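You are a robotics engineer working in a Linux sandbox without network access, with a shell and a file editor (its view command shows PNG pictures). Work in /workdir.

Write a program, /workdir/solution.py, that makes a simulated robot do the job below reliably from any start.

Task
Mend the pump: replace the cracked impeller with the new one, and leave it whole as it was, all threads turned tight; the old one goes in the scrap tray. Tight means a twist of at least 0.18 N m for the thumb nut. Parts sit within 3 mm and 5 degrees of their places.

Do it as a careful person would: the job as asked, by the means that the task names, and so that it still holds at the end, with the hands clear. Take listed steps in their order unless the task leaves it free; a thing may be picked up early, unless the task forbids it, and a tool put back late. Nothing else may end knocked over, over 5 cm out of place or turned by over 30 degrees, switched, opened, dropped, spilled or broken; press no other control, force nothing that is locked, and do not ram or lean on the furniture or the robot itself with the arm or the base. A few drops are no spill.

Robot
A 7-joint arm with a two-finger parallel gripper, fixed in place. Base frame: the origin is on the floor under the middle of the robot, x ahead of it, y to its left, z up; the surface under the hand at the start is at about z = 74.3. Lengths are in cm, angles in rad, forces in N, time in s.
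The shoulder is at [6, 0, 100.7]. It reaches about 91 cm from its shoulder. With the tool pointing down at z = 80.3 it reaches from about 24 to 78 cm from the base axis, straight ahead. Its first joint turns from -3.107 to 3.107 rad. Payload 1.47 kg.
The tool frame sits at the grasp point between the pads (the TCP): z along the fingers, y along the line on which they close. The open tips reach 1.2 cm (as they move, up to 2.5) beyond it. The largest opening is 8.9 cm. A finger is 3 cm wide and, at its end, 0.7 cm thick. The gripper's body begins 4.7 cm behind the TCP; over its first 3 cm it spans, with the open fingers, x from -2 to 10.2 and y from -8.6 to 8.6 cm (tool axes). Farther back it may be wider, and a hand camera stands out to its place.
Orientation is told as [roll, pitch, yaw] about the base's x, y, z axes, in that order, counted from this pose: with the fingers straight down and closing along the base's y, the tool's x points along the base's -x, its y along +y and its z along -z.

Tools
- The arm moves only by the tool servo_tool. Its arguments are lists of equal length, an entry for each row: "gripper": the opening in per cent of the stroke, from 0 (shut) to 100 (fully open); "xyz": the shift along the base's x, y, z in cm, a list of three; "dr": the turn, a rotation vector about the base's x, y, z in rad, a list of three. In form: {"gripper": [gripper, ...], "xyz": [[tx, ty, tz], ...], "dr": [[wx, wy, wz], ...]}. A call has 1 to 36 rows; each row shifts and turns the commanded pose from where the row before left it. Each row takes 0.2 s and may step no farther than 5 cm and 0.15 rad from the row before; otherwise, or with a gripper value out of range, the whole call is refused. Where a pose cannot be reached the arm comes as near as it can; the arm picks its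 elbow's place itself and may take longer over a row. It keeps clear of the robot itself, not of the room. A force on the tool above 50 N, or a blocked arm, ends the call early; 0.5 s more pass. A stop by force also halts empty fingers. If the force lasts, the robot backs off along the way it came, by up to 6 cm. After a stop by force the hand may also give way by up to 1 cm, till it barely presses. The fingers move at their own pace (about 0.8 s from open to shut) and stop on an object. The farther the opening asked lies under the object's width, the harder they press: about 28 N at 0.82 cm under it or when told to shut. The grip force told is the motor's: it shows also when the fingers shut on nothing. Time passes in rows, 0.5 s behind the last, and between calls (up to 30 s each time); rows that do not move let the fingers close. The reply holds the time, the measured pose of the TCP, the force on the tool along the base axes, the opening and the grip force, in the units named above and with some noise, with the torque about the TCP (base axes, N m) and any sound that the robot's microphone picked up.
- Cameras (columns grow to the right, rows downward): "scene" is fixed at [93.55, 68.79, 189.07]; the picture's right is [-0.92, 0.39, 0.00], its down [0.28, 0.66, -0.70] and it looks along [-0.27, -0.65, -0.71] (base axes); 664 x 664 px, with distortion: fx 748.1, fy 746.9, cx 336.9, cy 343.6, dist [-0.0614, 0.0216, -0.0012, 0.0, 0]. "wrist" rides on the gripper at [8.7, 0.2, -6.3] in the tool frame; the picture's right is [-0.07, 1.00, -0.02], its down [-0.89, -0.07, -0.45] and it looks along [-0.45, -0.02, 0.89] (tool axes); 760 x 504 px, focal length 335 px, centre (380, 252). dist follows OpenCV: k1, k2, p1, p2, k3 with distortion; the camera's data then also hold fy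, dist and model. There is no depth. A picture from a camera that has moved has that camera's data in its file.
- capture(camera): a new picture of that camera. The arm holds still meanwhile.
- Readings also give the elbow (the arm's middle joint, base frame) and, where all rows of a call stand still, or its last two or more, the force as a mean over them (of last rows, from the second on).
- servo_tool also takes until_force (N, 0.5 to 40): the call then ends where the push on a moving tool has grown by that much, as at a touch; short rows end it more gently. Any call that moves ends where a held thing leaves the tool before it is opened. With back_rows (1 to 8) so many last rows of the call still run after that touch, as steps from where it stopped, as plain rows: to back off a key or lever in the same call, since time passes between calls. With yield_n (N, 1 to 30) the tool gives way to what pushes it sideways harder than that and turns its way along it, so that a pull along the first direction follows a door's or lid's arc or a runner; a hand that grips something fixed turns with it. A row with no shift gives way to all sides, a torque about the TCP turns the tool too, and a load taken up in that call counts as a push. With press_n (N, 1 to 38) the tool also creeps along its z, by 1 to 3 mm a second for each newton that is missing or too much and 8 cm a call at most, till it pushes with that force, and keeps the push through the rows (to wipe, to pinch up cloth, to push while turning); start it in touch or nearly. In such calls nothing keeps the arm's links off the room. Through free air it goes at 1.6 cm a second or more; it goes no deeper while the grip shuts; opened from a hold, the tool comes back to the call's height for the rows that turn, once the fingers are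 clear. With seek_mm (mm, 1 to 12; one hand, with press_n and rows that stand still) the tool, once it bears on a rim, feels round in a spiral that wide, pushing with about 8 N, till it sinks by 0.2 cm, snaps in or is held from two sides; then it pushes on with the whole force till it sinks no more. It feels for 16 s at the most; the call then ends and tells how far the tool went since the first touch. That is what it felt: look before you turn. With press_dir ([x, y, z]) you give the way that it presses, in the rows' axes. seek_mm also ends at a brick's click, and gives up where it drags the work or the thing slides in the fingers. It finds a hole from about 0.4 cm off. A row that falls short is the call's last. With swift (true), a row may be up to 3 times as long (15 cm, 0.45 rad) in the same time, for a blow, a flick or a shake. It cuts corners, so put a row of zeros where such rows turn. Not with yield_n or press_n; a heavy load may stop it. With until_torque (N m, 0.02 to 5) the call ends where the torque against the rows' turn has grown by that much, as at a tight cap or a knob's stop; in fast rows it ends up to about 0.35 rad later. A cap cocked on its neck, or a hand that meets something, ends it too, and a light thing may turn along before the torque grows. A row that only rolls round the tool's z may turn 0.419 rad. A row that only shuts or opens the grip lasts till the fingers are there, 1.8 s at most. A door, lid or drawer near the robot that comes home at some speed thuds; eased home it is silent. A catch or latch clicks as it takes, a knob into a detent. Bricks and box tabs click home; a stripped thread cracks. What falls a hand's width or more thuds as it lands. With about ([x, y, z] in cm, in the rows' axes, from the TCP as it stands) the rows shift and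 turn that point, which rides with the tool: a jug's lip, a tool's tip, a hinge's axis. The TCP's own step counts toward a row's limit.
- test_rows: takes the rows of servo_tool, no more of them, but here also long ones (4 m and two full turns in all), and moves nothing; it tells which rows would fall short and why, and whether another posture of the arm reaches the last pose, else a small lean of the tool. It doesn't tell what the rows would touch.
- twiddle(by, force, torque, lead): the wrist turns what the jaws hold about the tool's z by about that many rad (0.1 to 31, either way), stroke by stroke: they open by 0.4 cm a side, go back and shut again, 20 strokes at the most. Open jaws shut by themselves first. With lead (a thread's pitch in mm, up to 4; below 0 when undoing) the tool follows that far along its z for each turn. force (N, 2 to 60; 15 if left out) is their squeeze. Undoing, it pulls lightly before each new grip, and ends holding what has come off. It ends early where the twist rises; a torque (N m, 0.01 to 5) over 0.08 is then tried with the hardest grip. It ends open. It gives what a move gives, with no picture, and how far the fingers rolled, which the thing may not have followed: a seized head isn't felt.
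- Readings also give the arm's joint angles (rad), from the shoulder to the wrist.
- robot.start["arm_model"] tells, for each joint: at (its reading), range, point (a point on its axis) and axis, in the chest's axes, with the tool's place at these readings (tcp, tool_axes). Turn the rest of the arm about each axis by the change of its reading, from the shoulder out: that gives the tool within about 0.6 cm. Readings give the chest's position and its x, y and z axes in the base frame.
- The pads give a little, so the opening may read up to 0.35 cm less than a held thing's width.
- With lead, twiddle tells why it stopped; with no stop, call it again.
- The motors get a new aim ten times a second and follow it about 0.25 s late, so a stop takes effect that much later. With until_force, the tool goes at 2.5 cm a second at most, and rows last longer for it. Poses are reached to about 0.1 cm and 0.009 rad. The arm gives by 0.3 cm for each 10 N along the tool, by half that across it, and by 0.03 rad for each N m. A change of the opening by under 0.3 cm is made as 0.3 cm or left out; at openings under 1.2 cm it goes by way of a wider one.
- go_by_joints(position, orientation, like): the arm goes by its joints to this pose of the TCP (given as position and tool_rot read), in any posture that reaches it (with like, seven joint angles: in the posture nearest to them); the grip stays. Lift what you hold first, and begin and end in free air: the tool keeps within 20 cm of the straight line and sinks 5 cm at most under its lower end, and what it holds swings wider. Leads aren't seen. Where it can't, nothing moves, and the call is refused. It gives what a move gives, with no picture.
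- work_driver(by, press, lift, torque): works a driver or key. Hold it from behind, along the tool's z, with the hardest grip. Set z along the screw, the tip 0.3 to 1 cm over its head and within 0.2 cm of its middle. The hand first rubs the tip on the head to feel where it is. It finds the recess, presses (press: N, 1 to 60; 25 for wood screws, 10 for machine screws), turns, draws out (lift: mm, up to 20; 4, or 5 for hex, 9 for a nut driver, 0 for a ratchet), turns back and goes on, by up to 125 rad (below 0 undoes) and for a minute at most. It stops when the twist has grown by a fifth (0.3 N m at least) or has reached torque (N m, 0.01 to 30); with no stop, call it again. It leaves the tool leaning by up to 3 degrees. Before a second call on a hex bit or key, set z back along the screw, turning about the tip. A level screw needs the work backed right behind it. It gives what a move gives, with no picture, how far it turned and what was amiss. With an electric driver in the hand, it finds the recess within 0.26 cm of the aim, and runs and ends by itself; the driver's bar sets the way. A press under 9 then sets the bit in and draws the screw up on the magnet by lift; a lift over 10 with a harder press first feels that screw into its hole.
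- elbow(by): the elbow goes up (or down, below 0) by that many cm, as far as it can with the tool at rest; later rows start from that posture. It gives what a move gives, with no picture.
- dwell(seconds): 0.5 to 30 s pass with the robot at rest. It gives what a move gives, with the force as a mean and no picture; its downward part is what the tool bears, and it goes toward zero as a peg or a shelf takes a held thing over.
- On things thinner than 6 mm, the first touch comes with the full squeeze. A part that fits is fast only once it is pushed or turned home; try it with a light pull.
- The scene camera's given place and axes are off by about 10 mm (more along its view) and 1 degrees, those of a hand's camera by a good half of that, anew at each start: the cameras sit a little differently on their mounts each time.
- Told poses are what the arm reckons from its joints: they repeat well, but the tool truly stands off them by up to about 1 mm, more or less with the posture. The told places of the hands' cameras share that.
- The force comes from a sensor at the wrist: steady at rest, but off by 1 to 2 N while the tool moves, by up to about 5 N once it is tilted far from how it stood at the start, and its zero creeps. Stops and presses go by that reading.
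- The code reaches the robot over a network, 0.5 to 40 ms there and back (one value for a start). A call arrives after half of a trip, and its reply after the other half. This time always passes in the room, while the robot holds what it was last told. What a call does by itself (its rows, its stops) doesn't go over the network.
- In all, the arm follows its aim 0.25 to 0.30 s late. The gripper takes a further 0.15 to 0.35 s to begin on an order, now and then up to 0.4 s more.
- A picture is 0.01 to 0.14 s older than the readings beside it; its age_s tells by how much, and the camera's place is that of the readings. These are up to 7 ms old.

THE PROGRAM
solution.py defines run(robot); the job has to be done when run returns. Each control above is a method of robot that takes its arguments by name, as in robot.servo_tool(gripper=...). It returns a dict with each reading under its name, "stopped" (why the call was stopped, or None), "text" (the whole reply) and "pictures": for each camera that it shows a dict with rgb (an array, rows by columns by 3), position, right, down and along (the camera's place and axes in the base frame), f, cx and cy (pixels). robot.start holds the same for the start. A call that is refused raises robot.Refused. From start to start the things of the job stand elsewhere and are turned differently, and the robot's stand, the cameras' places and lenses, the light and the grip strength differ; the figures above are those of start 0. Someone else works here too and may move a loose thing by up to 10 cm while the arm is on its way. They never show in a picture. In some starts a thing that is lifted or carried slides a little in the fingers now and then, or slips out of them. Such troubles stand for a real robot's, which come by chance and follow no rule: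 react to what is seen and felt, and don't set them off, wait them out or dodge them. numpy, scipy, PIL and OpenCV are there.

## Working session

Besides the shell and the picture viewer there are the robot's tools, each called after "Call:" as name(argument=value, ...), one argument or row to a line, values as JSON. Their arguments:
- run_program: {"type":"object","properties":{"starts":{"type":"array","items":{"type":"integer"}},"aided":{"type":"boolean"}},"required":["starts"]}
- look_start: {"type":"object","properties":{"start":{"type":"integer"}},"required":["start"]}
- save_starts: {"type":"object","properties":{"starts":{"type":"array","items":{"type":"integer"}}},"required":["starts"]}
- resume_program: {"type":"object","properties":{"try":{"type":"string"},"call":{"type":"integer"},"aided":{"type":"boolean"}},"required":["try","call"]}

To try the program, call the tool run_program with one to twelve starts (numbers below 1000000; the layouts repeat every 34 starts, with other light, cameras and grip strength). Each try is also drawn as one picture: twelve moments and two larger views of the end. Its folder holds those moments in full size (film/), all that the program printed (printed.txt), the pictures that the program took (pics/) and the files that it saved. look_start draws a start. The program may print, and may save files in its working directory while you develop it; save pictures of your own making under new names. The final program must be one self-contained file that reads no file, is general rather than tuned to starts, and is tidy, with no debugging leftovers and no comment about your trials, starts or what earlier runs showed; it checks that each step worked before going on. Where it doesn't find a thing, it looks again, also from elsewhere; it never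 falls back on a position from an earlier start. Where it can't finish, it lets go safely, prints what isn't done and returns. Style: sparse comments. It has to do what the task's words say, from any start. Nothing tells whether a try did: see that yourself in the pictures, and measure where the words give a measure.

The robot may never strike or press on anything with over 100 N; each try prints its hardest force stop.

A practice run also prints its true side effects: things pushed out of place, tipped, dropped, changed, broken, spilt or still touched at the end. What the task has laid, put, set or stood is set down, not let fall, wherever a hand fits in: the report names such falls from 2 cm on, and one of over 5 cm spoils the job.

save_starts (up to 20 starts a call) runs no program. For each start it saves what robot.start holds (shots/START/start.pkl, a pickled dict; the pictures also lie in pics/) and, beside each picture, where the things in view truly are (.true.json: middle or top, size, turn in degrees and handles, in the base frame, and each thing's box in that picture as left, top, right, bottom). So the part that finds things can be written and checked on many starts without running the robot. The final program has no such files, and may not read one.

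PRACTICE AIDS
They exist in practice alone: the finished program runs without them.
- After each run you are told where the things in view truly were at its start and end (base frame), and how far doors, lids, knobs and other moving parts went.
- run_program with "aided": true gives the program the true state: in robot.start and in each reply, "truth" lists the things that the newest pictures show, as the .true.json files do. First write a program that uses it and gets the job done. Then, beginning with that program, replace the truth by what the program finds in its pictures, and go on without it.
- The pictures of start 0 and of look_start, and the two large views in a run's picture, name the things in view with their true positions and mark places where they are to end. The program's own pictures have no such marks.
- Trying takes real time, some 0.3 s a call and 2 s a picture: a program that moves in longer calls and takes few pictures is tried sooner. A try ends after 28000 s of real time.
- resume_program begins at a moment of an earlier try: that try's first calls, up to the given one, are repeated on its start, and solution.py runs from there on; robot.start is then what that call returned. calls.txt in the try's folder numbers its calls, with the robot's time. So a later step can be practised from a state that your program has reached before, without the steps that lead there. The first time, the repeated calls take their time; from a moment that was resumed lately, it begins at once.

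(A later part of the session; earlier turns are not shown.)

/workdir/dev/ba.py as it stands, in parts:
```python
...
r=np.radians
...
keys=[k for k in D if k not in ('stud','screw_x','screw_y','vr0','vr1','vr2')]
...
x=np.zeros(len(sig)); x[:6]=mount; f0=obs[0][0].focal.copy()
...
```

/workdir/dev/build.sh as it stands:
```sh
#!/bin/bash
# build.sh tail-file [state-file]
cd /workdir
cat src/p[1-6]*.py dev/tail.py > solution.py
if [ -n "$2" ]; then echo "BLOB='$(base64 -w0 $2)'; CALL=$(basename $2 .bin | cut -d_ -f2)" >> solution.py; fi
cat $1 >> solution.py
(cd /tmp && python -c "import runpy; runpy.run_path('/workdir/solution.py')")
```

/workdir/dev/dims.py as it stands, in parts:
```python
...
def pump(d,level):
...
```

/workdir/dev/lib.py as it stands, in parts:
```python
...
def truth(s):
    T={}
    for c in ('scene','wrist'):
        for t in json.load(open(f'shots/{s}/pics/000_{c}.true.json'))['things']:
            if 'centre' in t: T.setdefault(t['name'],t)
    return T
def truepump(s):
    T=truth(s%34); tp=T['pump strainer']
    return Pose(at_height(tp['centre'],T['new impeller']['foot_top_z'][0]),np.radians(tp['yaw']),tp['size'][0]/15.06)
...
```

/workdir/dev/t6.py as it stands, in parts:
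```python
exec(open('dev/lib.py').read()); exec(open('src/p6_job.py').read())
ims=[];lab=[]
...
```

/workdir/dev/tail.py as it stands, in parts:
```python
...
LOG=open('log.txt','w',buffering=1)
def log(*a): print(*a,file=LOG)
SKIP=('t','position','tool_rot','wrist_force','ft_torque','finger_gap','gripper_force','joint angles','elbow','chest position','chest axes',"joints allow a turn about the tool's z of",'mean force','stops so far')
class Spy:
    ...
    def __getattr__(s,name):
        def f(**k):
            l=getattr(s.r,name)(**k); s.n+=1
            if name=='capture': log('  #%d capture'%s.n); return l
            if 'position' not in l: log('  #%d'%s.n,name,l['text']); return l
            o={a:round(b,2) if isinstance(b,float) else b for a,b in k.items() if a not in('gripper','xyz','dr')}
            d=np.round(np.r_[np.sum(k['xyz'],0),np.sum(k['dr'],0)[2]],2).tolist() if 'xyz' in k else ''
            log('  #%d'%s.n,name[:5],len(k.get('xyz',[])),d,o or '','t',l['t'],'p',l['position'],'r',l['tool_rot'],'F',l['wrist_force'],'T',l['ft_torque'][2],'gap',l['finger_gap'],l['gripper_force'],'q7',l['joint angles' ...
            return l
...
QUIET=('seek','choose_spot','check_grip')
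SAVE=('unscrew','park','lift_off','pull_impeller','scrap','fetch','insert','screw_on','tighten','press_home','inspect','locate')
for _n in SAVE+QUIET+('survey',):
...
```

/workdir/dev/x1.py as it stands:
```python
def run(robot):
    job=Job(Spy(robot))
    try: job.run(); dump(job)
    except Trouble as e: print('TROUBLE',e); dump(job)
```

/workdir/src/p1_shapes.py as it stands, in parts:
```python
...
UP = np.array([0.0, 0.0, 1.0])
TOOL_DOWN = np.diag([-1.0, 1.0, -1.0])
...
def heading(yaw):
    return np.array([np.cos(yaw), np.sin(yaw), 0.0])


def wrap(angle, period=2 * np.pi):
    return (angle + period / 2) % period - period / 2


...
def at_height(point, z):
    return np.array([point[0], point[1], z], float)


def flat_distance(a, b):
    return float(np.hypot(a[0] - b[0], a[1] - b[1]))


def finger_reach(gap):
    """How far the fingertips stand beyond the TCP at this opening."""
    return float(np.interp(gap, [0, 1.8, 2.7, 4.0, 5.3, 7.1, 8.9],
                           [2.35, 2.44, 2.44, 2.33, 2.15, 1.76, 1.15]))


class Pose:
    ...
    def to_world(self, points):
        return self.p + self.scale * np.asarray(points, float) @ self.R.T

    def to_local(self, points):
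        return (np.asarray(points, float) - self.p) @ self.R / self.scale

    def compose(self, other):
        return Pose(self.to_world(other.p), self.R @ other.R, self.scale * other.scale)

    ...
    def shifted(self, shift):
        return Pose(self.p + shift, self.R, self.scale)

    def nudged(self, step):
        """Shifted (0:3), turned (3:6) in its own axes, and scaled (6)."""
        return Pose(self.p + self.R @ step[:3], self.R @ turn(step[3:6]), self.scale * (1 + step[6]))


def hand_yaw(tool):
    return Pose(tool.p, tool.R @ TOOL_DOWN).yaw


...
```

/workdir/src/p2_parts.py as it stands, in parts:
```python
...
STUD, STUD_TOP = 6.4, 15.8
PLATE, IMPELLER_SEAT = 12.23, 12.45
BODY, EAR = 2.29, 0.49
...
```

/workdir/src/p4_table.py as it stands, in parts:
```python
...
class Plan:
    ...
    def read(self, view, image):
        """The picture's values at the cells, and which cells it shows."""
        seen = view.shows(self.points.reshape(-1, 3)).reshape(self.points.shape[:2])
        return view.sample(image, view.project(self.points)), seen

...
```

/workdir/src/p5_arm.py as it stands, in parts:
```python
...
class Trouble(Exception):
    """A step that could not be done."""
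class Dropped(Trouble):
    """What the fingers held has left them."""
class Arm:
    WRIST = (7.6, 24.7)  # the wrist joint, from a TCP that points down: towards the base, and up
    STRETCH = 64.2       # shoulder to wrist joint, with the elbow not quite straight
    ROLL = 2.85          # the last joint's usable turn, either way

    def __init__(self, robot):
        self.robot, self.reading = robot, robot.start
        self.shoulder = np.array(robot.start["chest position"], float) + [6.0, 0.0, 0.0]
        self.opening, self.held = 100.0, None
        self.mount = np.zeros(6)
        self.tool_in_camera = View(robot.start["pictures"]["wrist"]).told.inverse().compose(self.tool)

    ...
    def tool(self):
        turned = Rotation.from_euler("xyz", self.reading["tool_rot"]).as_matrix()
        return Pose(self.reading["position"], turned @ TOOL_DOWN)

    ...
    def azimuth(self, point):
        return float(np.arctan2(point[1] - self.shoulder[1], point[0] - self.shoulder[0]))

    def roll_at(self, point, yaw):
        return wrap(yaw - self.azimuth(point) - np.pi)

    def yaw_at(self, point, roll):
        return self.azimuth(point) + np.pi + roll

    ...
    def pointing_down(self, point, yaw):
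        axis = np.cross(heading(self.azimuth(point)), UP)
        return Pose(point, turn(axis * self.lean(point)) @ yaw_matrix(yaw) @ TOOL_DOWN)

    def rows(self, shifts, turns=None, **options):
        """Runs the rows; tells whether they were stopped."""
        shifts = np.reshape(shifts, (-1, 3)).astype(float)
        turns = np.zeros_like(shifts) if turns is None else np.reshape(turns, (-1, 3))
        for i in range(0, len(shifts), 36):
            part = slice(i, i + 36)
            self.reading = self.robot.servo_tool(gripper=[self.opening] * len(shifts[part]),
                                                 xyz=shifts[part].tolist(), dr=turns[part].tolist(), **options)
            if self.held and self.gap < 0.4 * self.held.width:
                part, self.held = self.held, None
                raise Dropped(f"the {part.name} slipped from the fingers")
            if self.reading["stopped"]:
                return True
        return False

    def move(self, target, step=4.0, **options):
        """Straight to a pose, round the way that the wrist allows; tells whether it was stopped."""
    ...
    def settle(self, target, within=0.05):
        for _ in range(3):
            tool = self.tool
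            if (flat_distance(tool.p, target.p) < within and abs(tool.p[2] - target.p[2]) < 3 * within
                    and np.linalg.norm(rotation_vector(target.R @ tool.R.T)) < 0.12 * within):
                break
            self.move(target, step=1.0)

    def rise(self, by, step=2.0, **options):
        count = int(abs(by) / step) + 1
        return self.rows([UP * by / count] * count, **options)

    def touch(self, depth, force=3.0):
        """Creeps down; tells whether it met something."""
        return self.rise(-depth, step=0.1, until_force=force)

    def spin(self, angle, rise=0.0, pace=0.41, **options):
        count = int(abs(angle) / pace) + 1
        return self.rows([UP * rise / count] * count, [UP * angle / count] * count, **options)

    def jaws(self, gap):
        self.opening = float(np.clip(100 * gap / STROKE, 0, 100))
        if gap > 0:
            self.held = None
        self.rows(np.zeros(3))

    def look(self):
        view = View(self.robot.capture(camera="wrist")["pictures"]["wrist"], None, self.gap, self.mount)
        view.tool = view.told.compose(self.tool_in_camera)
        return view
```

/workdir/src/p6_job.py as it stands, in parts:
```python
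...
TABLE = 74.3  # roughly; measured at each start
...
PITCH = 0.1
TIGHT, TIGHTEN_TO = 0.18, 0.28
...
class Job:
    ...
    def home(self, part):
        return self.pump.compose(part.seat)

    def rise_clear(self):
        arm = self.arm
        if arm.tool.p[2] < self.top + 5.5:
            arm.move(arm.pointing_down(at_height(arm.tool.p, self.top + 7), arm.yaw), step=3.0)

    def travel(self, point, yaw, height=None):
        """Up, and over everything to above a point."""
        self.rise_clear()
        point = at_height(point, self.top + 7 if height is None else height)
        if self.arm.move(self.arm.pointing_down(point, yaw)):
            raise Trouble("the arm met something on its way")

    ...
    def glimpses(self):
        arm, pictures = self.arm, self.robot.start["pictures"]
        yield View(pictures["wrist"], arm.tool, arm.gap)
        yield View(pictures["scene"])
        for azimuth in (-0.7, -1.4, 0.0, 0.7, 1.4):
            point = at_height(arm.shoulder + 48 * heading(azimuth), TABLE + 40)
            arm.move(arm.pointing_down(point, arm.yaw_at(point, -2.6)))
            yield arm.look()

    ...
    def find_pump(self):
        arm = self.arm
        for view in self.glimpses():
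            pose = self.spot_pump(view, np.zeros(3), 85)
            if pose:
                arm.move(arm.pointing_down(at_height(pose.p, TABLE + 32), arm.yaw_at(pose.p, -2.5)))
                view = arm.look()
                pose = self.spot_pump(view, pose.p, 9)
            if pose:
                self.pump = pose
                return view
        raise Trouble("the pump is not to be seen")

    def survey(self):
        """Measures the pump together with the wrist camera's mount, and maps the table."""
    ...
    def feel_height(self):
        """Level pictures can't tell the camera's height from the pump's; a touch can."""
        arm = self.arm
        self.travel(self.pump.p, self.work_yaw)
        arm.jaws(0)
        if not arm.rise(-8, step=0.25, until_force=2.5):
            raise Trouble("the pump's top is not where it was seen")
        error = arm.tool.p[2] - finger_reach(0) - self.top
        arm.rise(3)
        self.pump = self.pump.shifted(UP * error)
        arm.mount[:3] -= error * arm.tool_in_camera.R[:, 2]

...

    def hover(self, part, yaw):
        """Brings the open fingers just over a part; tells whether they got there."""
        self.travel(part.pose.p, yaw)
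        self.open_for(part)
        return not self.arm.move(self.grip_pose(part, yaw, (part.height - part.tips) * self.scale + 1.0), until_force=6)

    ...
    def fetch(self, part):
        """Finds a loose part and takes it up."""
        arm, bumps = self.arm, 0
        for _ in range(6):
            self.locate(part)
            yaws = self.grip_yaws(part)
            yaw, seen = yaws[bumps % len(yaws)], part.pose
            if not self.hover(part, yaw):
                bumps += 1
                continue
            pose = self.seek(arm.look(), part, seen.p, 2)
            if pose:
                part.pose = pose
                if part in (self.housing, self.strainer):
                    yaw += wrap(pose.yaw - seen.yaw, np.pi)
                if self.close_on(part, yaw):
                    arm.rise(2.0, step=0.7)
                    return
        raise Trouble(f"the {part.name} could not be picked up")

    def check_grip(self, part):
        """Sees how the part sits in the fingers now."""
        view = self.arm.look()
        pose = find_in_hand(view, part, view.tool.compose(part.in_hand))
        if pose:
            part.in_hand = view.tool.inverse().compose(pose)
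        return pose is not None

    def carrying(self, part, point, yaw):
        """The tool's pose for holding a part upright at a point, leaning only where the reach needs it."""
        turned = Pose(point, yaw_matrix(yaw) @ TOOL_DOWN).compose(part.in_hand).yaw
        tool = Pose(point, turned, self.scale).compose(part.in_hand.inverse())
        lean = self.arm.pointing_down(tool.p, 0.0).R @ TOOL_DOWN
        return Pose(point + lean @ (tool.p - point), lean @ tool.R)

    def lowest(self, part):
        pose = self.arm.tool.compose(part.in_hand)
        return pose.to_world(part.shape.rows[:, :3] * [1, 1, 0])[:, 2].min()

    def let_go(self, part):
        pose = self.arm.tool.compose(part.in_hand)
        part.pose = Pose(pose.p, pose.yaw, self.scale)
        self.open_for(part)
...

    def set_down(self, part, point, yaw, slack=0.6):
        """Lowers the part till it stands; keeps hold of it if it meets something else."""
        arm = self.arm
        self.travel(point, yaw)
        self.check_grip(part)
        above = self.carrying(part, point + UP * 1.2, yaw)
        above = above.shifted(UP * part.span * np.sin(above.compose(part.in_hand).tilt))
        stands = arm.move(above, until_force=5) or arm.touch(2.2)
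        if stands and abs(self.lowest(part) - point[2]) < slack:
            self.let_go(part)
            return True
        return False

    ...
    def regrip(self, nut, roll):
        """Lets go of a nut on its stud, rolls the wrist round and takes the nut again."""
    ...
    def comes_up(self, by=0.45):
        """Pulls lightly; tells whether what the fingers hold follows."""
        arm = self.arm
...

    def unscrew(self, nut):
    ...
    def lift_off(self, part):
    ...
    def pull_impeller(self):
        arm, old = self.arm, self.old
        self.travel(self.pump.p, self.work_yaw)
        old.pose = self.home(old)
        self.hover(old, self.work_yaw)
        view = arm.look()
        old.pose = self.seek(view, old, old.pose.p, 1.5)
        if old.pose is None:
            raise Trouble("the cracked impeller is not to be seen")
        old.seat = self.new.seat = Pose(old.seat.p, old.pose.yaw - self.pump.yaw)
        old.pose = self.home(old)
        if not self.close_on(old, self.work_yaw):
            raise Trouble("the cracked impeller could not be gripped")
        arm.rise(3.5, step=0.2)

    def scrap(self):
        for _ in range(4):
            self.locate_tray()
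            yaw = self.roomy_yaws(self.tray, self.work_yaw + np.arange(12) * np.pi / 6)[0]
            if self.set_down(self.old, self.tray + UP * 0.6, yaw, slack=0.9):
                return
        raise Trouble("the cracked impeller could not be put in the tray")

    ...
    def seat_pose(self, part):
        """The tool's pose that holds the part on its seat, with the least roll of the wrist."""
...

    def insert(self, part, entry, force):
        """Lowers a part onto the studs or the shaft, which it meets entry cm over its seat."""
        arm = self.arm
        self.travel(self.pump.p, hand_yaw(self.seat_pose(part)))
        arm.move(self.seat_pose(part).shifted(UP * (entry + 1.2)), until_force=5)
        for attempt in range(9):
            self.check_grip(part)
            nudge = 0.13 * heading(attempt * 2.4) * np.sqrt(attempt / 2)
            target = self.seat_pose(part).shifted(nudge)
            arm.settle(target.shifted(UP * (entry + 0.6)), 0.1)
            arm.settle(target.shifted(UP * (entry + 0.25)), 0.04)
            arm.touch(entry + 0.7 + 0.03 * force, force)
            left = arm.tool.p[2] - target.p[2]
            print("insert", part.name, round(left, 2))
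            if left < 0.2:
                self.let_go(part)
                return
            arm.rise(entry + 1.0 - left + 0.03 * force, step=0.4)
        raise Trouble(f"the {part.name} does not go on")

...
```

```bash
cd /workdir; cut -c1-260 runs/013_start13/log.txt | tail -14; grep -c "out of reach" runs/013*/log.txt; python - <<'E'
import pickle
d=pickle.load(open('shots/0/start.pkl','rb'))
print(d['arm_model']); print(d['text']); print(d.keys())
E
```

```text
  #81 servo 1 [0.0, 0.0, 0.0, 0.0]  t 174.9 p [51.79, -35.94, 94.72] r [-0.007, 0.005, -0.372] F [0.0, -2.5, 0.0] T -0.01 gap 2.75 27.6 q7 2.231 
  #82 servo 14 [0.0, 0.0, 0.09, 5.7]  t 178.3 p [51.79, -35.91, 94.86] r [-0.01, 0.0, -1.052] F [0.5, -3.0, -0.7] T 0.01 gap 2.75 27.9 q7 -3.061 ['out of reach, approached as far as the arm can: row 14 (row ']
  #83 servo 3 [0.0, 0.0, 0.45, 0.0]  t 179.4 p [51.74, -35.81, 95.35] r [-0.009, 0.0, -1.056] F [0.5, -0.6, -0.8] T 0.01 gap 2.75 27.7 q7 -3.056 
  #84 servo 5 [0.0, 0.0, 2.0, 0.0]  t 181.0 p [51.78, -35.82, 97.3] r [-0.011, 0.0, -1.056] F [0.5, -0.6, -0.7] T 0.01 gap 2.75 27.7 q7 -3.047 
> park thumb nut @ 84
  #85 servo 3 [0.0, 0.0, 3.33, -0.0]  t 182.2 p [51.76, -35.83, 100.65] r [0.002, 0.002, -1.056] F [0.4, -0.5, -0.5] T 0.0 gap 2.75 28.4 q7 -3.04 
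  #86 servo 11 [-28.25, -0.22, -0.02, -1.34]  t 184.9 p [23.54, -36.0, 100.72] r [0.003, -0.002, -2.398] F [0.5, -0.6, -0.6] T 0.0 gap 2.75 28.2 q7 -2.26 
  #87 capture
< grip thumb nut True in hand <[1.57, -0.0, -3.41] yaw -116.2 tilt 16.0 s 1.082>
  #88 servo 7 [0.4, 0.31, -20.82, -0.0] {'until_force': 5} t 194.2 p [23.96, -35.66, 79.87] r [-0.003, 0.277, -2.4] F [0.5, -0.4, -0.7] T 0.04 gap 2.75 28.0 q7 -1.929 
  #89 servo 23 [0.0, 0.0, -2.2, 0.0] {'until_force': 3.0} t 199.3 p [23.9, -35.67, 77.79] r [-0.005, 0.277, -2.4] F [0.0, 0.0, 0.4] T 0.02 gap 2.75 27.7 q7 -1.892 ['stopped in row 23: the force on the tool changed by as much ']
< choose_spot thumb nut = (array([ 52.88495276, -11.86858852,  74.98372634]), np.float64(-2.4003320878564622))  
  #90 servo 9 [0.0, 0.0, 22.84, -0.0]  t 201.8 p [23.95, -35.73, 100.72] r [0.0, 0.003, -2.401] F [0.5, -0.5, -0.8] T 0.0 gap 2.75 28.1 q7 -2.222 
  #91 servo 11 [28.93, 23.86, -0.09, 0.0]  t 204.5 p [52.82, -11.75, 100.58] r [0.002, 0.0, -2.402] F [0.3, -0.3, -0.2] T 0.0 gap 0.0 22.4 q7 -1.553 ['stopped in row 11: the held thing left the tool; the command']
runs/013_start0/log.txt:3
runs/013_start13/log.txt:9
runs/013_start25/log.txt:19
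runs/013_start4/log.txt:0
{'at': [-0.62378, -0.30281, -0.03019, 1.84918, -0.00838, 1.59558, 2.48832], 'range': [[-3.05433, 3.05433], [-2.02458, 2.05949], [-3.05433, 3.05433], [-0.05236, 3.15905], [-3.05433, 3.05433], [-1.65806, 3.10669], [-3.05433, 3.05433]], 'point': [[6.0, 0.0, 0.0], [6.0, 0.0, 0.0], [-1.09, 5.1, 27.97], [2.88, 2.05, 29.53], [29.89, -18.69, 38.11], [29.89, -18.69, 38.11], [35.93, -23.3, 28.41]], 'axis': [[0.0, 0.0, 1.0], [0.5841, 0.8117, 0.0], [-0.2421, 0.1742, 0.9545], [0.6072, 0.7945, 0.009], [0.7942, -0.6072, 0.0243], [0.6074, 0.7944, 0.0006], [0.0, 0.0007, -1.0]], 'slides': [False, False, False, False, False, False, False], 'tcp': [35.93, -23.29, 13.43], 'tool_axes': [[-1.0, -0.0005, 0.0], [-0.0005, 1.0, 0.0007], [0.0, 0.0007, -1.0]]}
t: 0.0
position: [35.91, -23.28, 114.12]
tool_rot: [0.0, 0.0, 0.0]
wrist_force: [-0.1, 0.0, -0.1]
ft_torque: [0.0, -0.02, 0.0]
finger_gap: 8.88
gripper_force: 0.0
joint angles: [-0.623, -0.304, -0.03, 1.85, -0.009, 1.595, 2.489]
elbow: [2.89, 1.99, 130.19]
chest position: [0.02, -0.0, 100.68]
chest axes: [[1.0, -0.0001, 0.0], [0.0001, 1.0, 0.0], [0.0, 0.0, 1.0]]
dict_keys(['stopped', 'text', 't', 'position', 'tool_rot', 'wrist_force', 'ft_torque', 'finger_gap', 'gripper_force', 'joint angles', 'elbow', 'chest position', 'chest axes', 'pictures', 'arm_model'])
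```

```bash
cd /workdir; grep -v "^  #" runs/013_start25/log.txt | cut -c1-250; cut -c1-220 runs/013_start25/log.txt | tail -16
```

```text
> survey @ 0
< seek  new impeller [58.55, -33.14, 73.19] 50 = None  
< seek  new impeller [58.55, -33.14, 73.19] 50 = <[43.46, -49.92, 73.14] yaw 174.4 tilt 0.0 s 0.927> 0.71 [5.05 4.92 3.67]
< choose_spot housing = (array([ 69.42457495, -17.52748246,  73.1949433 ]), np.float64(-1.446085068041187))  
< choose_spot strainer = (array([ 49.60343993, -18.58701372,  73.1949433 ]), np.float64(-1.446085068041187))  
< choose_spot thumb nut = (array([ 37.68207587, -37.18489206,  73.1949433 ]), np.float64(-2.2314832314386353))  
< choose_spot thumb nut = (array([ 39.25715562, -27.01045725,  73.1949433 ]), np.float64(-2.2314832314386353))  
< survey <[58.55, -33.14, 73.19] yaw -127.9 tilt 0.0 s 0.927> [ 0.389  0.408  0.335 -0.006  0.003 -0.007] tray [ 54.7718359  -58.97885634  73.1949433 ] new <[43.46, -49.92, 73.14] yaw 174.4 tilt 0.0 s 0.927>
> unscrew thumb nut @ 20
> park thumb nut @ 77
< grip thumb nut True in hand <[-0.37, 0.0, -2.74] yaw -117.6 tilt 3.7 s 0.927>
> unscrew thumb nut @ 84
> park thumb nut @ 141
< grip thumb nut True in hand <[0.14, -0.03, -3.02] yaw -107.2 tilt 0.0 s 0.927>
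> lift_off strainer @ 148
> park strainer @ 159
< grip strainer True in hand <[-0.08, -0.01, -3.05] yaw -0.2 tilt 0.4 s 0.927>
> lift_off housing @ 166
> park housing @ 176
< grip housing True in hand <[-0.09, -0.03, -4.72] yaw 0.3 tilt 0.0 s 0.927>
> pull_impeller @ 183
< seek  cracked impeller [58.55, -33.14, 84.73] 1.5 = <[58.57, -33.12, 84.78] yaw 52.2 tilt 0.0 s 0.927> 0.76 [4.4  4.17 3.81]
> scrap @ 193
  #192 servo 1 [0.0, 0.0, 0.0, 0.0]  t 393.8 p [58.58, -33.14, 88.7] r [0.0, -0.005, -2.231] F [0.1, -0.3, 0.3] T -0.02 gap 1.64 28.6 q7 -1.983 
  #193 servo 18 [0.0, 0.0, 3.5, 0.0]  t 397.9 p [58.55, -33.09, 92.14] r [0.0, -0.005, -2.231] F [-0.1, 0.0, 0.0] T -0.01 gap 1.64 27.7 q7 -1.963 
> scrap @ 193
  #194 servo 3 [0.0, 0.0, 4.03, 0.0]  t 399.1 p [58.51, -33.13, 96.15] r [-0.003, 0.003, -2.231] F [0.1, -0.4, 0.1] T -0.01 gap 1.64 28.0 q7 -1.937 
  #195 servo 8 [-3.74, -25.85, 0.02, -0.32]  t 400.2 p [57.81, -38.75, 96.14] r [0.073, 0.005, -2.299] F [0.1, 0.0, 0.2] T -0.01 gap 1.64 28.0 q7 -1.997 ['out of reach, approached as far as the arm can: row 2 (row 2']
  #196 capture
  #197 servo 9 [-21.64, 1.98, 13.05, 0.97]  t 402.6 p [36.14, -36.74, 109.14] r [-0.003, 0.002, -1.323] F [-0.1, -0.2, 0.3] T -0.01 gap 1.64 28.1 q7 -3.061 
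  #198 capture
  #199 servo 34 [16.03, 25.35, 0.05, -4.76]  t 409.9 p [52.36, -11.29, 109.21] r [0.003, -0.003, 0.203] F [0.0, -0.2, 0.0] T 0.0 gap 1.64 27.6 q7 1.869 
  #200 capture
  #201 servo 20 [8.18, -1.83, -0.02, 2.7]  t 414.5 p [60.53, -13.19, 109.18] r [-0.002, 0.002, 2.901] F [-0.2, 0.2, 0.0] T -0.01 gap 1.64 28.6 q7 -0.571 
  #202 capture
  #203 servo 10 [-19.19, -30.38, 0.01, -0.65]  t 417.1 p [43.26, -40.67, 109.16] r [0.002, 0.007, 2.321] F [0.1, 0.1, 0.3] T -0.01 gap 1.6 27.7 q7 -0.44 ['out of reach, approached as far as the arm can: row 9 (row 9']
  #204 capture
  #205 servo 12 [1.03, -9.49, 0.03, 1.5]  t 417.9 p [43.27, -40.66, 109.3] r [0.002, 0.007, 2.339] F [0.0, -0.1, 0.0] T 0.01 gap 1.6 27.9 q7 -0.456 ['out of reach, approached as far as the arm can: row 1 (row 1']
  #206 capture
```

View /workdir/runs/013_start25/film.png

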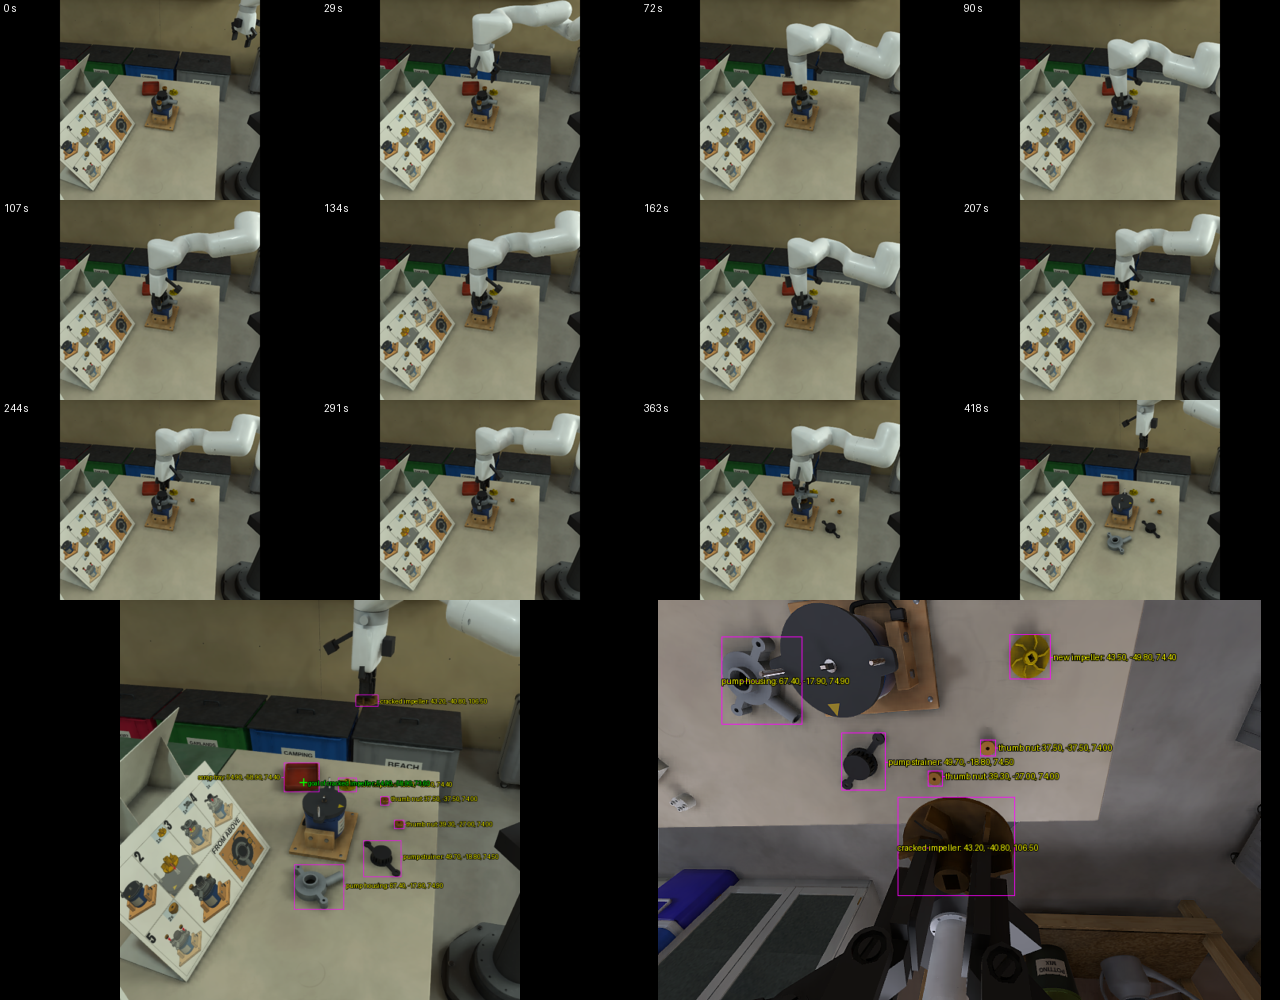

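```bash
cd /workdir; cat > dev/x2.py <<'E'
def run(robot):
    arm=Arm(robot)
    def show(s): r=arm.reading; print(s,r['t'],r['position'],r['tool_rot'],r['joint angles'],r['elbow'],[x for x in r['text'].split('\n') if x.split(':')[0] not in SKIP[:10]])
    p=np.array([58,-28,102.])
    arm.move(arm.pointing_down(p,arm.yaw_at(p,-2.5))); show('a')
    for k in range(3):
        arm.spin(5.2); show('spin'); arm.spin(-5.2); show('back')
    for q,roll in (([58,-28,102],2.5),([38,-35,110],2.5),([52,-9,110],-2.5),([58,-28,102],1.3)):
        q=np.array(q,float); arm.move(arm.pointing_down(q,arm.yaw_at(q,roll))); show('loop')
    arm.reading=robot.elbow(by=10); show('elbow')
    try: arm.reading=robot.elbow(by=10); show('elbow')
    except robot.Refused as e: print('refused',e)
    for q,roll in (([58,-28,102],2.5),([38,-35,110],2.5),([52,-9,110],-2.5),([58,-28,102],1.3)):
        q=np.array(q,float); arm.move(arm.pointing_down(q,arm.yaw_at(q,roll))); show('loop')
    j=arm.reading['joint angles']
    arm.reading=robot.go_by_joints(position=arm.reading['position'],orientation=arm.reading['tool_rot'],like=[arm.azimuth(p),j[1],0,j[3],0,j[5],-arm.roll]); show('gbj')
    arm.spin(1.3); show('spin'); arm.spin(-5.2); show('back')
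    try: arm.reading=robot.elbow(by=10); show('elbow')
    except robot.Refused as e: print('refused',e)
E
dev/build.sh dev/x2.py
```

```text
(no output)
```

Call:
run_program(
  starts=[0],
  aided=true,
)

```text
start 0: the program ran to its end; ended at 71 s after 21 calls; force stops 0; side effects: none; picture: runs/014_start0/film.png
truly, at the start (base frame, cm): new impeller middle [24.9, -33.9, 75.6], turned 53.0 degrees; pump housing middle [58.3, -28.2, 89.0], turned -133.0 degrees; pump strainer middle [60.0, -29.8, 90.9], turned -133.0 degrees; thumb nut middle [64.7, -24.9, 90.9], turned -133.0 degrees; thumb nut middle [55.4, -34.6, 90.9], turned -133.0 degrees; sump scrap top [41.4, -40.6, 74.7], turned -129.0 degrees; scrap tray middle [41.4, -40.6, 75.5], turned -129.0 degrees
truly, at the end (base frame, cm): new impeller middle [24.9, -33.9, 75.6], turned 53.0 degrees; pump housing middle [58.3, -28.2, 89.0], turned -133.0 degrees; pump strainer middle [60.0, -29.8, 90.9], turned -133.0 degrees; thumb nut middle [64.7, -24.9, 90.9], turned -133.0 degrees; thumb nut middle [55.4, -34.6, 90.9], turned -133.0 degrees; sump scrap top [41.4, -40.6, 74.7], turned -129.0 degrees; scrap tray middle [41.4, -40.6, 75.5], turned -129.0 degrees; leaflet middle [95.5, -24.8, 87.0], turned -143.0 degrees
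-2.998, -0.552, 2.231, 1.347, 0.433, 1.447, -1.55] [24.49, -1.52, 124.01] ['out of reach, approached as far as the arm can: row 1', 'chest axes: [[1.0, 0.0, 0.0], [0.0, 1.0, 0.0], [0.0, 0.0, 1.0]]']
elbow 45.3 [57.93, -27.91, 101.99] [0.0, 0.003, -2.339] [-2.998, -0.552, 2.231, 1.347, 0.435, 1.447, -1.55] [24.49, -1.52, 124.01] ['out of reach, approached as far as the arm can: row 1', 'chest axes: [[1.0, 0.0, 0.0], [0.0, 1.0, 0.0], [0.0, 0.0, 1.0]]']
loop 47.9 [58.03, -27.93, 101.99] [-0.003, -0.003, -1.129] [-2.96, -0.586, 2.159, 1.339, 0.478, 1.461, -2.78] [25.11, -0.9, 123.48] ["joints allow a turn about the tool's z of: [6.109, -0.349]", 'chest axes: [[1.0, -0.0001, 0.0], [0.0001, 1.0, 0.0], [0.0, 0.0, 1.0]]']
loop 49.9 [37.98, -35.06, 110.0] [0.003, 0.002, -1.473] [-2.571, 0.044, 1.766, 1.669, -0.038, 1.482, -2.47] [8.6, -4.51, 130.0] ["joints allow a turn about the tool's z of: [5.411, -1.396]", 'chest axes: [[1.0, 0.0, -0.0001], [0.0, 1.0, -0.0001], [0.0001, 0.0001, 1.0]]']
loop 56.9 [51.95, -9.02, 110.02] [0.0, 0.005, 0.447] [-2.459, 0.038, 2.288, 1.688, -0.031, 1.484, 2.525] [10.32, -1.61, 130.09] ["joints allow a turn about the tool's z of: [0.524, -5.585]", 'chest axes: [[1.0, 0.0, 0.0], [0.0, 1.0, 0.0], [0.0, 0.0, 1.0]]']
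loop 62.6 [57.91, -28.06, 102.01] [-0.002, -0.009, -2.335] [-2.941, -0.607, 2.115, 1.333, 0.504, 1.478, -1.593] [25.47, -0.61, 123.21] ["joints allow a turn about the tool's z of: [4.887, -1.396]", 'chest axes: [[1.0, 0.0, 0.0], [0.0, 1.0, 0.0], [0.0, 0.0, 1.0]]']
gbj 66.0 [57.98, -28.09, 102.0] [-0.002, -0.005, -2.334] [-0.492, 0.408, -0.003, 1.351, -0.003, 1.386, -1.3] [20.48, -7.8, 125.5] ['chest axes: [[1.0, 0.0001, 0.0], [-0.0001, 1.0, 0.0], [0.0, 0.0, 1.0]]']
spin 67.3 [57.93, -28.01, 101.96] [-0.002, -0.009, -1.028] [-0.621, 0.4, 0.169, 1.372, -0.073, 1.37, -2.564] [19.71, -8.71, 125.71] ["joints allow a turn about the tool's z of: [5.934, -0.524]", 'chest axes: [[1.0, 0.0, 0.0], [0.0, 1.0, 0.0], [0.0, 0.0, 1.0]]']
back 70.6 [57.89, -28.04, 101.98] [-0.002, -0.009, 0.045] [-0.082, 0.443, -0.557, 1.368, 0.237, 1.386, 2.459] [22.3, -4.1, 125.2] ["joints allow a turn about the tool's z of: [0.698, -5.76]", 'chest axes: [[1.0, 0.0, 0.0], [0.0, 1.0, 0.0], [0.0, 0.0, 1.0]]']
elbow 71.5 [57.9, -28.05, 101.99] [-0.002, -0.009, 0.049] [-0.084, 0.445, -0.555, 1.368, 0.236, 1.386, 2.457] [22.3, -4.1, 125.2] ['out of reach, approached as far as the arm can: row 1', 'chest axes: [[1.0, 0.0, 0.0], [0.0, 1.0, 0.0], [0.0, 0.0, 1.0]]']
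```

```bash
cd /workdir; cut -c1-140 runs/014_start0/printed.txt | head -14
```

```text
a 2.3 [58.03, -27.93, 102.05] [0.003, -0.005, 0.147] [-0.52, 0.403, 0.033, 1.36, -0.009, 1.377, 2.508] [20.2, -7.99, 125.6] ["joints allow a
spin 5.4 [58.05, -27.92, 102.01] [0.003, -0.002, -0.93] [-1.058, 0.51, 0.787, 1.351, -0.354, 1.421, -2.496] [17.91, -13.4, 124.5] ["joints a
back 8.6 [58.09, -28.0, 102.04] [0.002, -0.004, 0.143] [-0.529, 0.407, 0.045, 1.354, -0.014, 1.379, 2.515] [20.3, -8.1, 125.51] ["joints all
spin 11.8 [58.02, -27.94, 101.98] [0.003, 0.002, -0.928] [-1.058, 0.513, 0.789, 1.346, -0.356, 1.426, -2.498] [17.9, -13.51, 124.39] ["joint
back 14.9 [58.06, -28.02, 102.0] [0.0, -0.004, 0.145] [-0.497, 0.403, 0.005, 1.358, 0.0, 1.377, 2.503] [20.4, -7.81, 125.58] ["joints allow 
spin 18.0 [58.02, -27.95, 102.01] [0.003, 0.002, -0.93] [-1.063, 0.517, 0.798, 1.346, -0.361, 1.426, -2.494] [17.92, -13.6, 124.38] ["joints
back 21.3 [58.03, -28.01, 101.97] [0.002, -0.002, 0.147] [-0.511, 0.407, 0.021, 1.354, -0.005, 1.381, 2.505] [20.42, -7.88, 125.52] ["joints
loop 29.0 [58.05, -28.03, 102.04] [0.005, 0.0, -1.131] [-1.045, 0.508, 0.768, 1.346, -0.344, 1.421, -2.302] [17.99, -13.3, 124.5] ["joints a
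loop 30.9 [37.96, -34.95, 110.0] [-0.009, 0.0, -1.475] [-1.447, -0.007, 0.618, 1.665, -0.002, 1.487, -2.496] [9.5, -3.68, 130.0] ["joints al
loop 37.9 [51.99, -8.89, 109.96] [0.005, -0.002, 0.448] [-1.878, -0.454, 1.356, 1.67, 0.447, 1.578, 2.15] [14.5, 9.71, 127.5] ["joints allow
loop 43.6 [57.99, -27.88, 102.02] [0.0, 0.003, -2.337] [-2.953, -0.592, 2.143, 1.339, 0.492, 1.468, -1.583] [25.19, -0.8, 123.4] ["joints al
elbow 44.5 [57.93, -27.93, 102.0] [0.0, 0.003, -2.339] [-2.998, -0.552, 2.231, 1.347, 0.433, 1.447, -1.55] [24.49, -1.52, 124.01] ['out of r
elbow 45.3 [57.93, -27.91, 101.99] [0.0, 0.003, -2.339] [-2.998, -0.552, 2.231, 1.347, 0.435, 1.447, -1.55] [24.49, -1.52, 124.01] ['out of 
loop 47.9 [58.03, -27.93, 101.99] [-0.003, -0.003, -1.129] [-2.96, -0.586, 2.159, 1.339, 0.478, 1.461, -2.78] [25.11, -0.9, 123.48] ["joints
```

```bash
cd /workdir; grep -v "^  #" runs/013_start4/log.txt | cut -c1-200 | tail -28; python - <<'E'
exec(open('dev/lib.py').read())
for s in range(34):
    T=truth(s); p=truepump(s); sh=np.array([6,0,0])
    tr=T.get('scrap tray')
    print(s,'pump r %.0f az %.2f'%(flat_distance(p.p,sh),np.arctan2(p.p[1],p.p[0]-6)),'relyaw %.0f'%np.degrees(wrap(p.yaw-np.arctan2(p.p[1],p.p[0]-6))),'new',(p.to_local(T['new impeller']['centre'])[:2]*p.scale).round(0),'r %.0f'%flat_distance(T['new impeller']['centre'],sh),'tray',tr and (p.to_local(tr['centre'])[:2]*p.scale).round(0),tr and round(flat_distance(tr['centre'],sh)))
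E
```

```text
< grip thumb nut True in hand <[-0.09, 0.01, -2.75] yaw -108.3 tilt 0.0 s 0.951>
> unscrew thumb nut @ 72
> park thumb nut @ 115
< grip thumb nut True in hand <[-0.05, -0.0, -2.79] yaw -97.5 tilt 0.0 s 0.951>
> lift_off strainer @ 122
> park strainer @ 130
< grip strainer True in hand <[-0.02, -0.0, -3.13] yaw 179.9 tilt 0.8 s 0.951>
> lift_off housing @ 137
> park housing @ 148
< grip housing True in hand <[-0.05, 0.0, -4.87] yaw 179.9 tilt 0.1 s 0.951>
> pull_impeller @ 155
< seek  cracked impeller [36.17, -57.54, 86.93] 1.5 = <[36.19, -57.53, 86.91] yaw 31.3 tilt 0.0 s 0.951> 0.75 [4.45 4.27 4.06]
> scrap @ 169
< grip cracked impeller True in hand <[-0.23, -0.06, -3.8] yaw 1.2 tilt 2.3 s 0.951>
> fetch new impeller @ 178
> locate new impeller @ 178
< seek  new impeller [22.71, -49.14, 75.09] 2 = <[22.69, -49.08, 75.04] yaw 107.4 tilt 0.0 s 0.951> 0.87 [5.31 5.21 4.61]
< seek  new impeller [22.69, -49.08, 75.04] 2 = <[22.75, -49.15, 75.05] yaw 47.2 tilt 0.0 s 0.951> 0.74 [5.07 4.97 4.14]
> insert new impeller 1.52 18 @ 192
< grip new impeller True in hand <[-0.08, 0.0, -3.96] yaw 89.9 tilt 0.0 s 0.951>
< grip new impeller True in hand <[-0.04, -0.02, -3.98] yaw 90.5 tilt 0.0 s 0.951>
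< grip new impeller True in hand <[-0.04, -0.02, -3.97] yaw 91.1 tilt 0.0 s 0.951>
< grip new impeller True in hand <[-0.02, -0.02, -3.95] yaw 92.5 tilt 1.1 s 0.951>
< grip new impeller True in hand <[-0.01, -0.02, -3.95] yaw 92.7 tilt 1.1 s 0.951>
< grip new impeller True in hand <[-0.02, -0.02, -3.92] yaw 93.6 tilt 1.2 s 0.951>
< grip new impeller True in hand <[-0.02, -0.03, -3.91] yaw 93.9 tilt 0.8 s 0.951>
< grip new impeller True in hand <[-0.02, -0.02, -3.91] yaw 94.5 tilt 1.2 s 0.951>
< grip new impeller True in hand <[-0.02, -0.02, -3.91] yaw 95.1 tilt 1.3 s 0.951>
0 pump r 62 az -0.50 relyaw -104 new [ 27. -23.] r 39 tray [21. -6.] 54
1 pump r 52 az -0.50 relyaw -92 new [ 25. -19.] r 40 tray [21. -2.] 53
2 pump r 57 az -0.97 relyaw -87 new [ 21. -16.] r 48 tray [26. -1.] 63
3 pump r 57 az -0.88 relyaw -96 new [ 25. -17.] r 44 tray None None
4 pump r 65 az -1.09 relyaw -86 new [  7. -14.] r 52 tray None None
5 pump r 59 az -0.67 relyaw -95 new [-16.  -2.] r 60 tray None None
6 pump r 56 az -0.49 relyaw -92 new [ 12. -10.] r 47 tray [20.  6.] 64
7 pump r 66 az -0.76 relyaw -89 new [ 10. -21.] r 46 tray None None
8 pump r 66 az -0.71 relyaw -100 new [ 10. -17.] r 48 tray None None
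9 pump r 52 az -0.69 relyaw -91 new [  5. -22.] r 31 tray None None
10 pump r 56 az -0.63 relyaw -99 new [ 10. -14.] r 41 tray [21. -9.] 49
11 pump r 64 az -0.69 relyaw -88 new [ 14. -10.] r 56 tray None None
12 pump r 56 az -1.10 relyaw -87 new [ 13. -19.] r 41 tray [19.  4.] 64
13 pump r 57 az -0.78 relyaw -93 new [ 24. -12.] r 50 tray [16.  2.] 61
14 pump r 55 az -0.50 relyaw -102 new [ 24. -11.] r 44 tray None None
15 pump r 64 az -0.50 relyaw -99 new [  7. -17.] r 46 tray None None
16 pump r 64 az -0.43 relyaw -98 new [ 12. -11.] r 52 tray None None
17 pump r 63 az -0.49 relyaw -97 new [  6. -13.] r 49 tray None None
18 pump r 59 az -0.74 relyaw -94 new [  6. -20.] r 39 tray None None
19 pump r 57 az -0.85 relyaw -88 new [  7. -12.] r 46 tray None None
20 pump r 55 az -0.81 relyaw -94 new [  2. -18.] r 37 tray [21.  2.] 59
21 pump r 62 az -0.46 relyaw -103 new [ 13. -12.] r 49 tray None None
22 pump r 60 az -0.84 relyaw -97 new [26. -9.] r 54 tray None None
23 pump r 59 az -0.81 relyaw -91 new [  7. -12.] r 47 tray [21. -9.] 54
24 pump r 67 az -0.94 relyaw -94 new [ 25. -16.] r 54 tray None None
25 pump r 62 az -0.56 relyaw -96 new [22. -2.] r 62 tray None None
26 pump r 60 az -0.46 relyaw -106 new [ -4. -15.] r 46 tray None None
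27 pump r 58 az -0.70 relyaw -96 new [  4. -21.] r 37 tray None None
28 pump r 59 az -0.90 relyaw -88 new [ 10. -19.] r 42 tray None None
29 pump r 61 az -0.69 relyaw -92 new [ 25. -17.] r 49 tray None None
30 pump r 64 az -0.59 relyaw -99 new [ 17. -19.] r 45 tray None None
31 pump r 60 az -1.05 relyaw -90 new [ 17. -17.] r 47 tray None None
32 pump r 59 az -0.89 relyaw -90 new [ 12. -17.] r 44 tray None None
33 pump r 57 az -0.64 relyaw -95 new [24. -5.] r 55 tray None None
```

```bash
cd /workdir; cp -r src src_bak1; python - <<'E'
import re
s=open('src/p5_arm.py').read()
s=s.replace("    ROLL = 2.85          # the last joint's usable turn, either way","    ROLL = 2.7           # the last joint's usable turn, either way")
s=s.replace('''    def rows(self, shifts, turns=None, **options):
        """Runs the rows; tells whether they were stopped."""
''','''    def note(self, reading):
        """Takes in a reply; tells whether the call was stopped."""
        self.reading = reading
        if self.held and self.gap < 0.4 * self.held.width:
            part, self.held = self.held, None
            raise Dropped(f"the {part.name} slipped from the fingers")
        return bool(reading["stopped"])

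    def fly(self, target):
        """Through free air to a pose, with the elbow up; tells whether it was stopped."""
        like = [self.azimuth(target.p), 0.3, 0.0, 1.3, 0.0, 1.3, -self.roll_at(target.p, hand_yaw(target))]
        angles = Rotation.from_matrix(target.R @ TOOL_DOWN).as_euler("xyz")
        return self.note(self.robot.go_by_joints(position=target.p.tolist(), orientation=angles.tolist(), like=like))

    def rows(self, shifts, turns=None, **options):
        """Runs the rows; tells whether they were stopped."""
''')
s=s.replace('''            self.reading = self.robot.servo_tool(gripper=[self.opening] * len(shifts[part]),
                                                 xyz=shifts[part].tolist(), dr=turns[part].tolist(), **options)
            if self.held and self.gap < 0.4 * self.held.width:
                part, self.held = self.held, None
                raise Dropped(f"the {part.name} slipped from the fingers")
            if self.reading["stopped"]:
                return True
''','''            if self.note(self.robot.servo_tool(gripper=[self.opening] * len(shifts[part]),
                                               xyz=shifts[part].tolist(), dr=turns[part].tolist(), **options)):
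                return True
''')
open('src/p5_arm.py','w').write(s)
s=open('src/p6_job.py').read()
s=s.replace("if self.arm.move(self.arm.pointing_down(point, yaw)):","if self.arm.fly(self.arm.pointing_down(point, yaw)):")
s=s.replace("arm.move(arm.pointing_down(point, arm.yaw_at(point, -2.6)))","arm.fly(arm.pointing_down(point, arm.yaw_at(point, -2.6)))")
s=s.replace("arm.move(arm.pointing_down(at_height(pose.p, TABLE + 32)","arm.fly(arm.pointing_down(at_height(pose.p, TABLE + 32)")
s=s.replace('''        stands = arm.move(above, until_force=5) or arm.touch(2.2)
        if stands and abs(self.lowest(part) - point[2]) < slack:''','''        stands = arm.move(above, until_force=5) or arm.touch(3.5)
        if stands and self.lowest(part) - point[2] < slack:''')
s=s.replace('''            yaw, seen = yaws[bumps % len(yaws)], part.pose
''','''            yaw, seen = yaws[bumps % len(yaws)], part.pose
            if part is self.new:
                self.overhead(part, yaw)
''')
s=s.replace('''    def hover(self, part, yaw):''','''    def overhead(self, part, yaw):
        point = part.pose.p + 6.5 * heading(yaw)
        self.travel(point, yaw)
        self.arm.move(self.arm.pointing_down(point + 11 * UP, yaw))
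        return self.arm.look()

    def hover(self, part, yaw):''')
s=s.replace('''        self.travel(self.pump.p, self.work_yaw)
        old.pose = self.home(old)
''','''        old.pose = self.home(old)
        self.overhead(old, self.work_yaw)
''')
i=s.index('    def insert(self')
s=s[:i]+'''    def insert(self, part):
        """Lowers a part onto the studs or the shaft."""
        arm = self.arm
        entry = ((SHAFT_TOP if part is self.new else STUD_TOP) - part.seat.p[2]) * self.scale
        force = 25 if part is self.new else 5
        self.travel(self.pump.p, hand_yaw(self.seat_pose(part)))
        self.check_grip(part)
        arm.move(self.seat_pose(part).shifted(UP * (entry + 1.2)), until_force=5)
        for attempt in range(12):
            self.check_grip(part)
            nudge = 0.13 * heading(attempt * 2.4) * np.sqrt((attempt // 3 if part is self.new else attempt) / 2)
            target = self.seat_pose(part).shifted(nudge)
            arm.settle(target.shifted(UP * (entry + 0.6)), 0.1)
            arm.settle(target.shifted(UP * (entry + 0.25)), 0.04)
            arm.touch(entry + 0.7, 3)
            print("touch", part.name, round(arm.tool.p[2] - target.p[2], 2), 'entry', round(entry, 2), (arm.tool.p - target.p)[:2].round(2), file=LOG)
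            arm.touch(arm.tool.p[2] - target.p[2] + 0.5 + 0.04 * force, force)
            left = arm.tool.p[2] - target.p[2]
            print("insert", part.name, round(left, 2), file=LOG)
            if left < (0.8 if part is self.new else 0.2):
                self.let_go(part)
                part.pose = self.home(part)
                return
            arm.rise(entry + 1.0 - left + 0.03 * force, step=0.4)
            if part is self.new:
                part.in_hand = part.in_hand.nudged(np.r_[0, 0, 0, 0, 0, np.pi / 3, 0])
        raise Trouble(f"the {part.name} does not go on")

    def press_home(self, part, force):
        arm = self.arm
        top = self.home(part).to_world(UP * part.height) + UP * finger_reach(0)
        arm.jaws(0)
        arm.settle(arm.pointing_down(at_height(top, arm.tool.p[2]), arm.yaw), 0.1)
        for _ in range(3):
            arm.touch(3.5, force)
            left = arm.tool.p[2] - top[2]
            print("pressed", part.name, round(left, 2), file=LOG)
            arm.rise(1.5)
            if left < 0.15:
                return
        raise Trouble(f"the {part.name} does not go home")

    def start_nut(self, nut):
        """Sets a nut on its stud and turns it till the thread holds it."""
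        arm, seat = self.arm, self.home(nut).p
        yaw = arm.yaw_at(seat, Arm.ROLL)
        tip = at_height(seat, self.table + STUD_TOP * self.scale)
        for attempt in range(8):
            self.travel(seat, yaw)
            arm.move(self.carrying(nut, tip + UP * 1.0, yaw), until_force=5)
            self.check_grip(nut)
            target = self.carrying(nut, tip + 0.1 * heading(attempt * 2.4) * np.sqrt(attempt / 2), yaw)
            arm.settle(target.shifted(UP * 0.3), 0.04)
            arm.touch(1.2, 3)
            print("nut touch", (arm.tool.p - target.p).round(2), file=LOG)
            arm.rise(-0.1)
            axis = arm.tool.compose(nut.in_hand).p - arm.tool.p
            arm.spin(-5.2, -PITCH, pace=0.146, about=axis.tolist(), until_torque=0.12)
            height = arm.tool.compose(nut.in_hand).p[2]
            if not self.comes_up():
                arm.rise(-0.4)
                nut.pose = Pose(at_height(seat, height), 0.0, self.scale)
                return
        raise Trouble("a thumb nut does not take on its thread")

    def tighten(self, nut):
        arm, stroke = self.arm, 2 * Arm.ROLL
        for _ in range(14):
            self.regrip(nut, Arm.ROLL)
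            fall = PITCH * stroke / (2 * np.pi)
            stopped = arm.spin(-stroke, -fall, pace=0.25, until_torque=0.1)
            nut.pose = nut.pose.shifted(-UP * PITCH * (Arm.ROLL - arm.roll) / (2 * np.pi))
            if stopped:
                break
        print("nut over seat", (nut.pose.p - self.home(nut).p).round(2), file=LOG)
        for _ in range(2):
            self.regrip(nut, 1.0)
            for k in range(8):
                arm.spin(-0.1, pace=0.03)
                if arm.twist > TIGHTEN_TO:
                    break
        self.let_go(nut)
        nut.pose = self.home(nut)

    def persist(self, part, step):
        """Does a step with a part in hand, picking the part up again if it gets away."""
        for _ in range(5):
            try:
                if self.arm.held is not part:
                    self.fetch(part)
                return step(part)
            except Dropped:
                print("DROP", part.name, self.arm.reading["t"], self.arm.tool.p)
                self.arm.look(); self.robot.capture(camera="scene")
                part.pose = Pose(at_height(self.arm.tool.p, self.table), 0.0, self.scale)
        raise Trouble(f"the {part.name} keeps slipping away")

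    def run(self):
        self.survey()
        for nut in self.nuts:
            self.unscrew(nut)
            self.persist(nut, self.park)
        for part in (self.strainer, self.housing):
            self.lift_off(part)
            self.persist(part, self.park)
        self.pull_impeller()
        self.persist(self.old, self.scrap)
        self.persist(self.new, self.insert)
        self.press_home(self.new, 38)
        for part in (self.housing, self.strainer):
            self.persist(part, self.insert)
        self.press_home(self.strainer, 8)
        for nut in self.nuts:
            self.persist(nut, self.start_nut)
            self.tighten(nut)
        self.rise_clear()
'''
s=s.replace("def scrap(self):","def scrap(self, part):")
open('src/p6_job.py','w').write(s)
s=open('src/p2_parts.py').read()
s=s.replace("PLATE, IMPELLER_SEAT = 12.23, 12.45","PLATE, IMPELLER_SEAT, SHAFT_TOP = 12.23, 12.45, 14.07")
open('src/p2_parts.py','w').write(s)
s=open('dev/tail.py').read()
s=s.replace("'screw_on'","'start_nut'").replace("o={a:round(b,2) if isinstance(b,float) else b for a,b in k.items() if a not in('gripper','xyz','dr')}","o={a[-6:]:np.round(b,2).tolist() for a,b in k.items() if a not in('gripper','xyz','dr','like','orientation')}").replace("'q7',l['joint angles'][6]","'q3,7',l['joint angles'][2],l['joint angles'][6]")
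s=s.replace("if name=='capture': log('  #%d capture'%s.n); return l","if name=='capture': s.pics=getattr(s,'npic',0); log('  #%d capture'%s.n); return l").replace("s.pics=getattr(s,'npic',0); ","")
open('dev/tail.py','w').write(s)
E
dev/build.sh dev/x1.py
```

```text
(no output)
```

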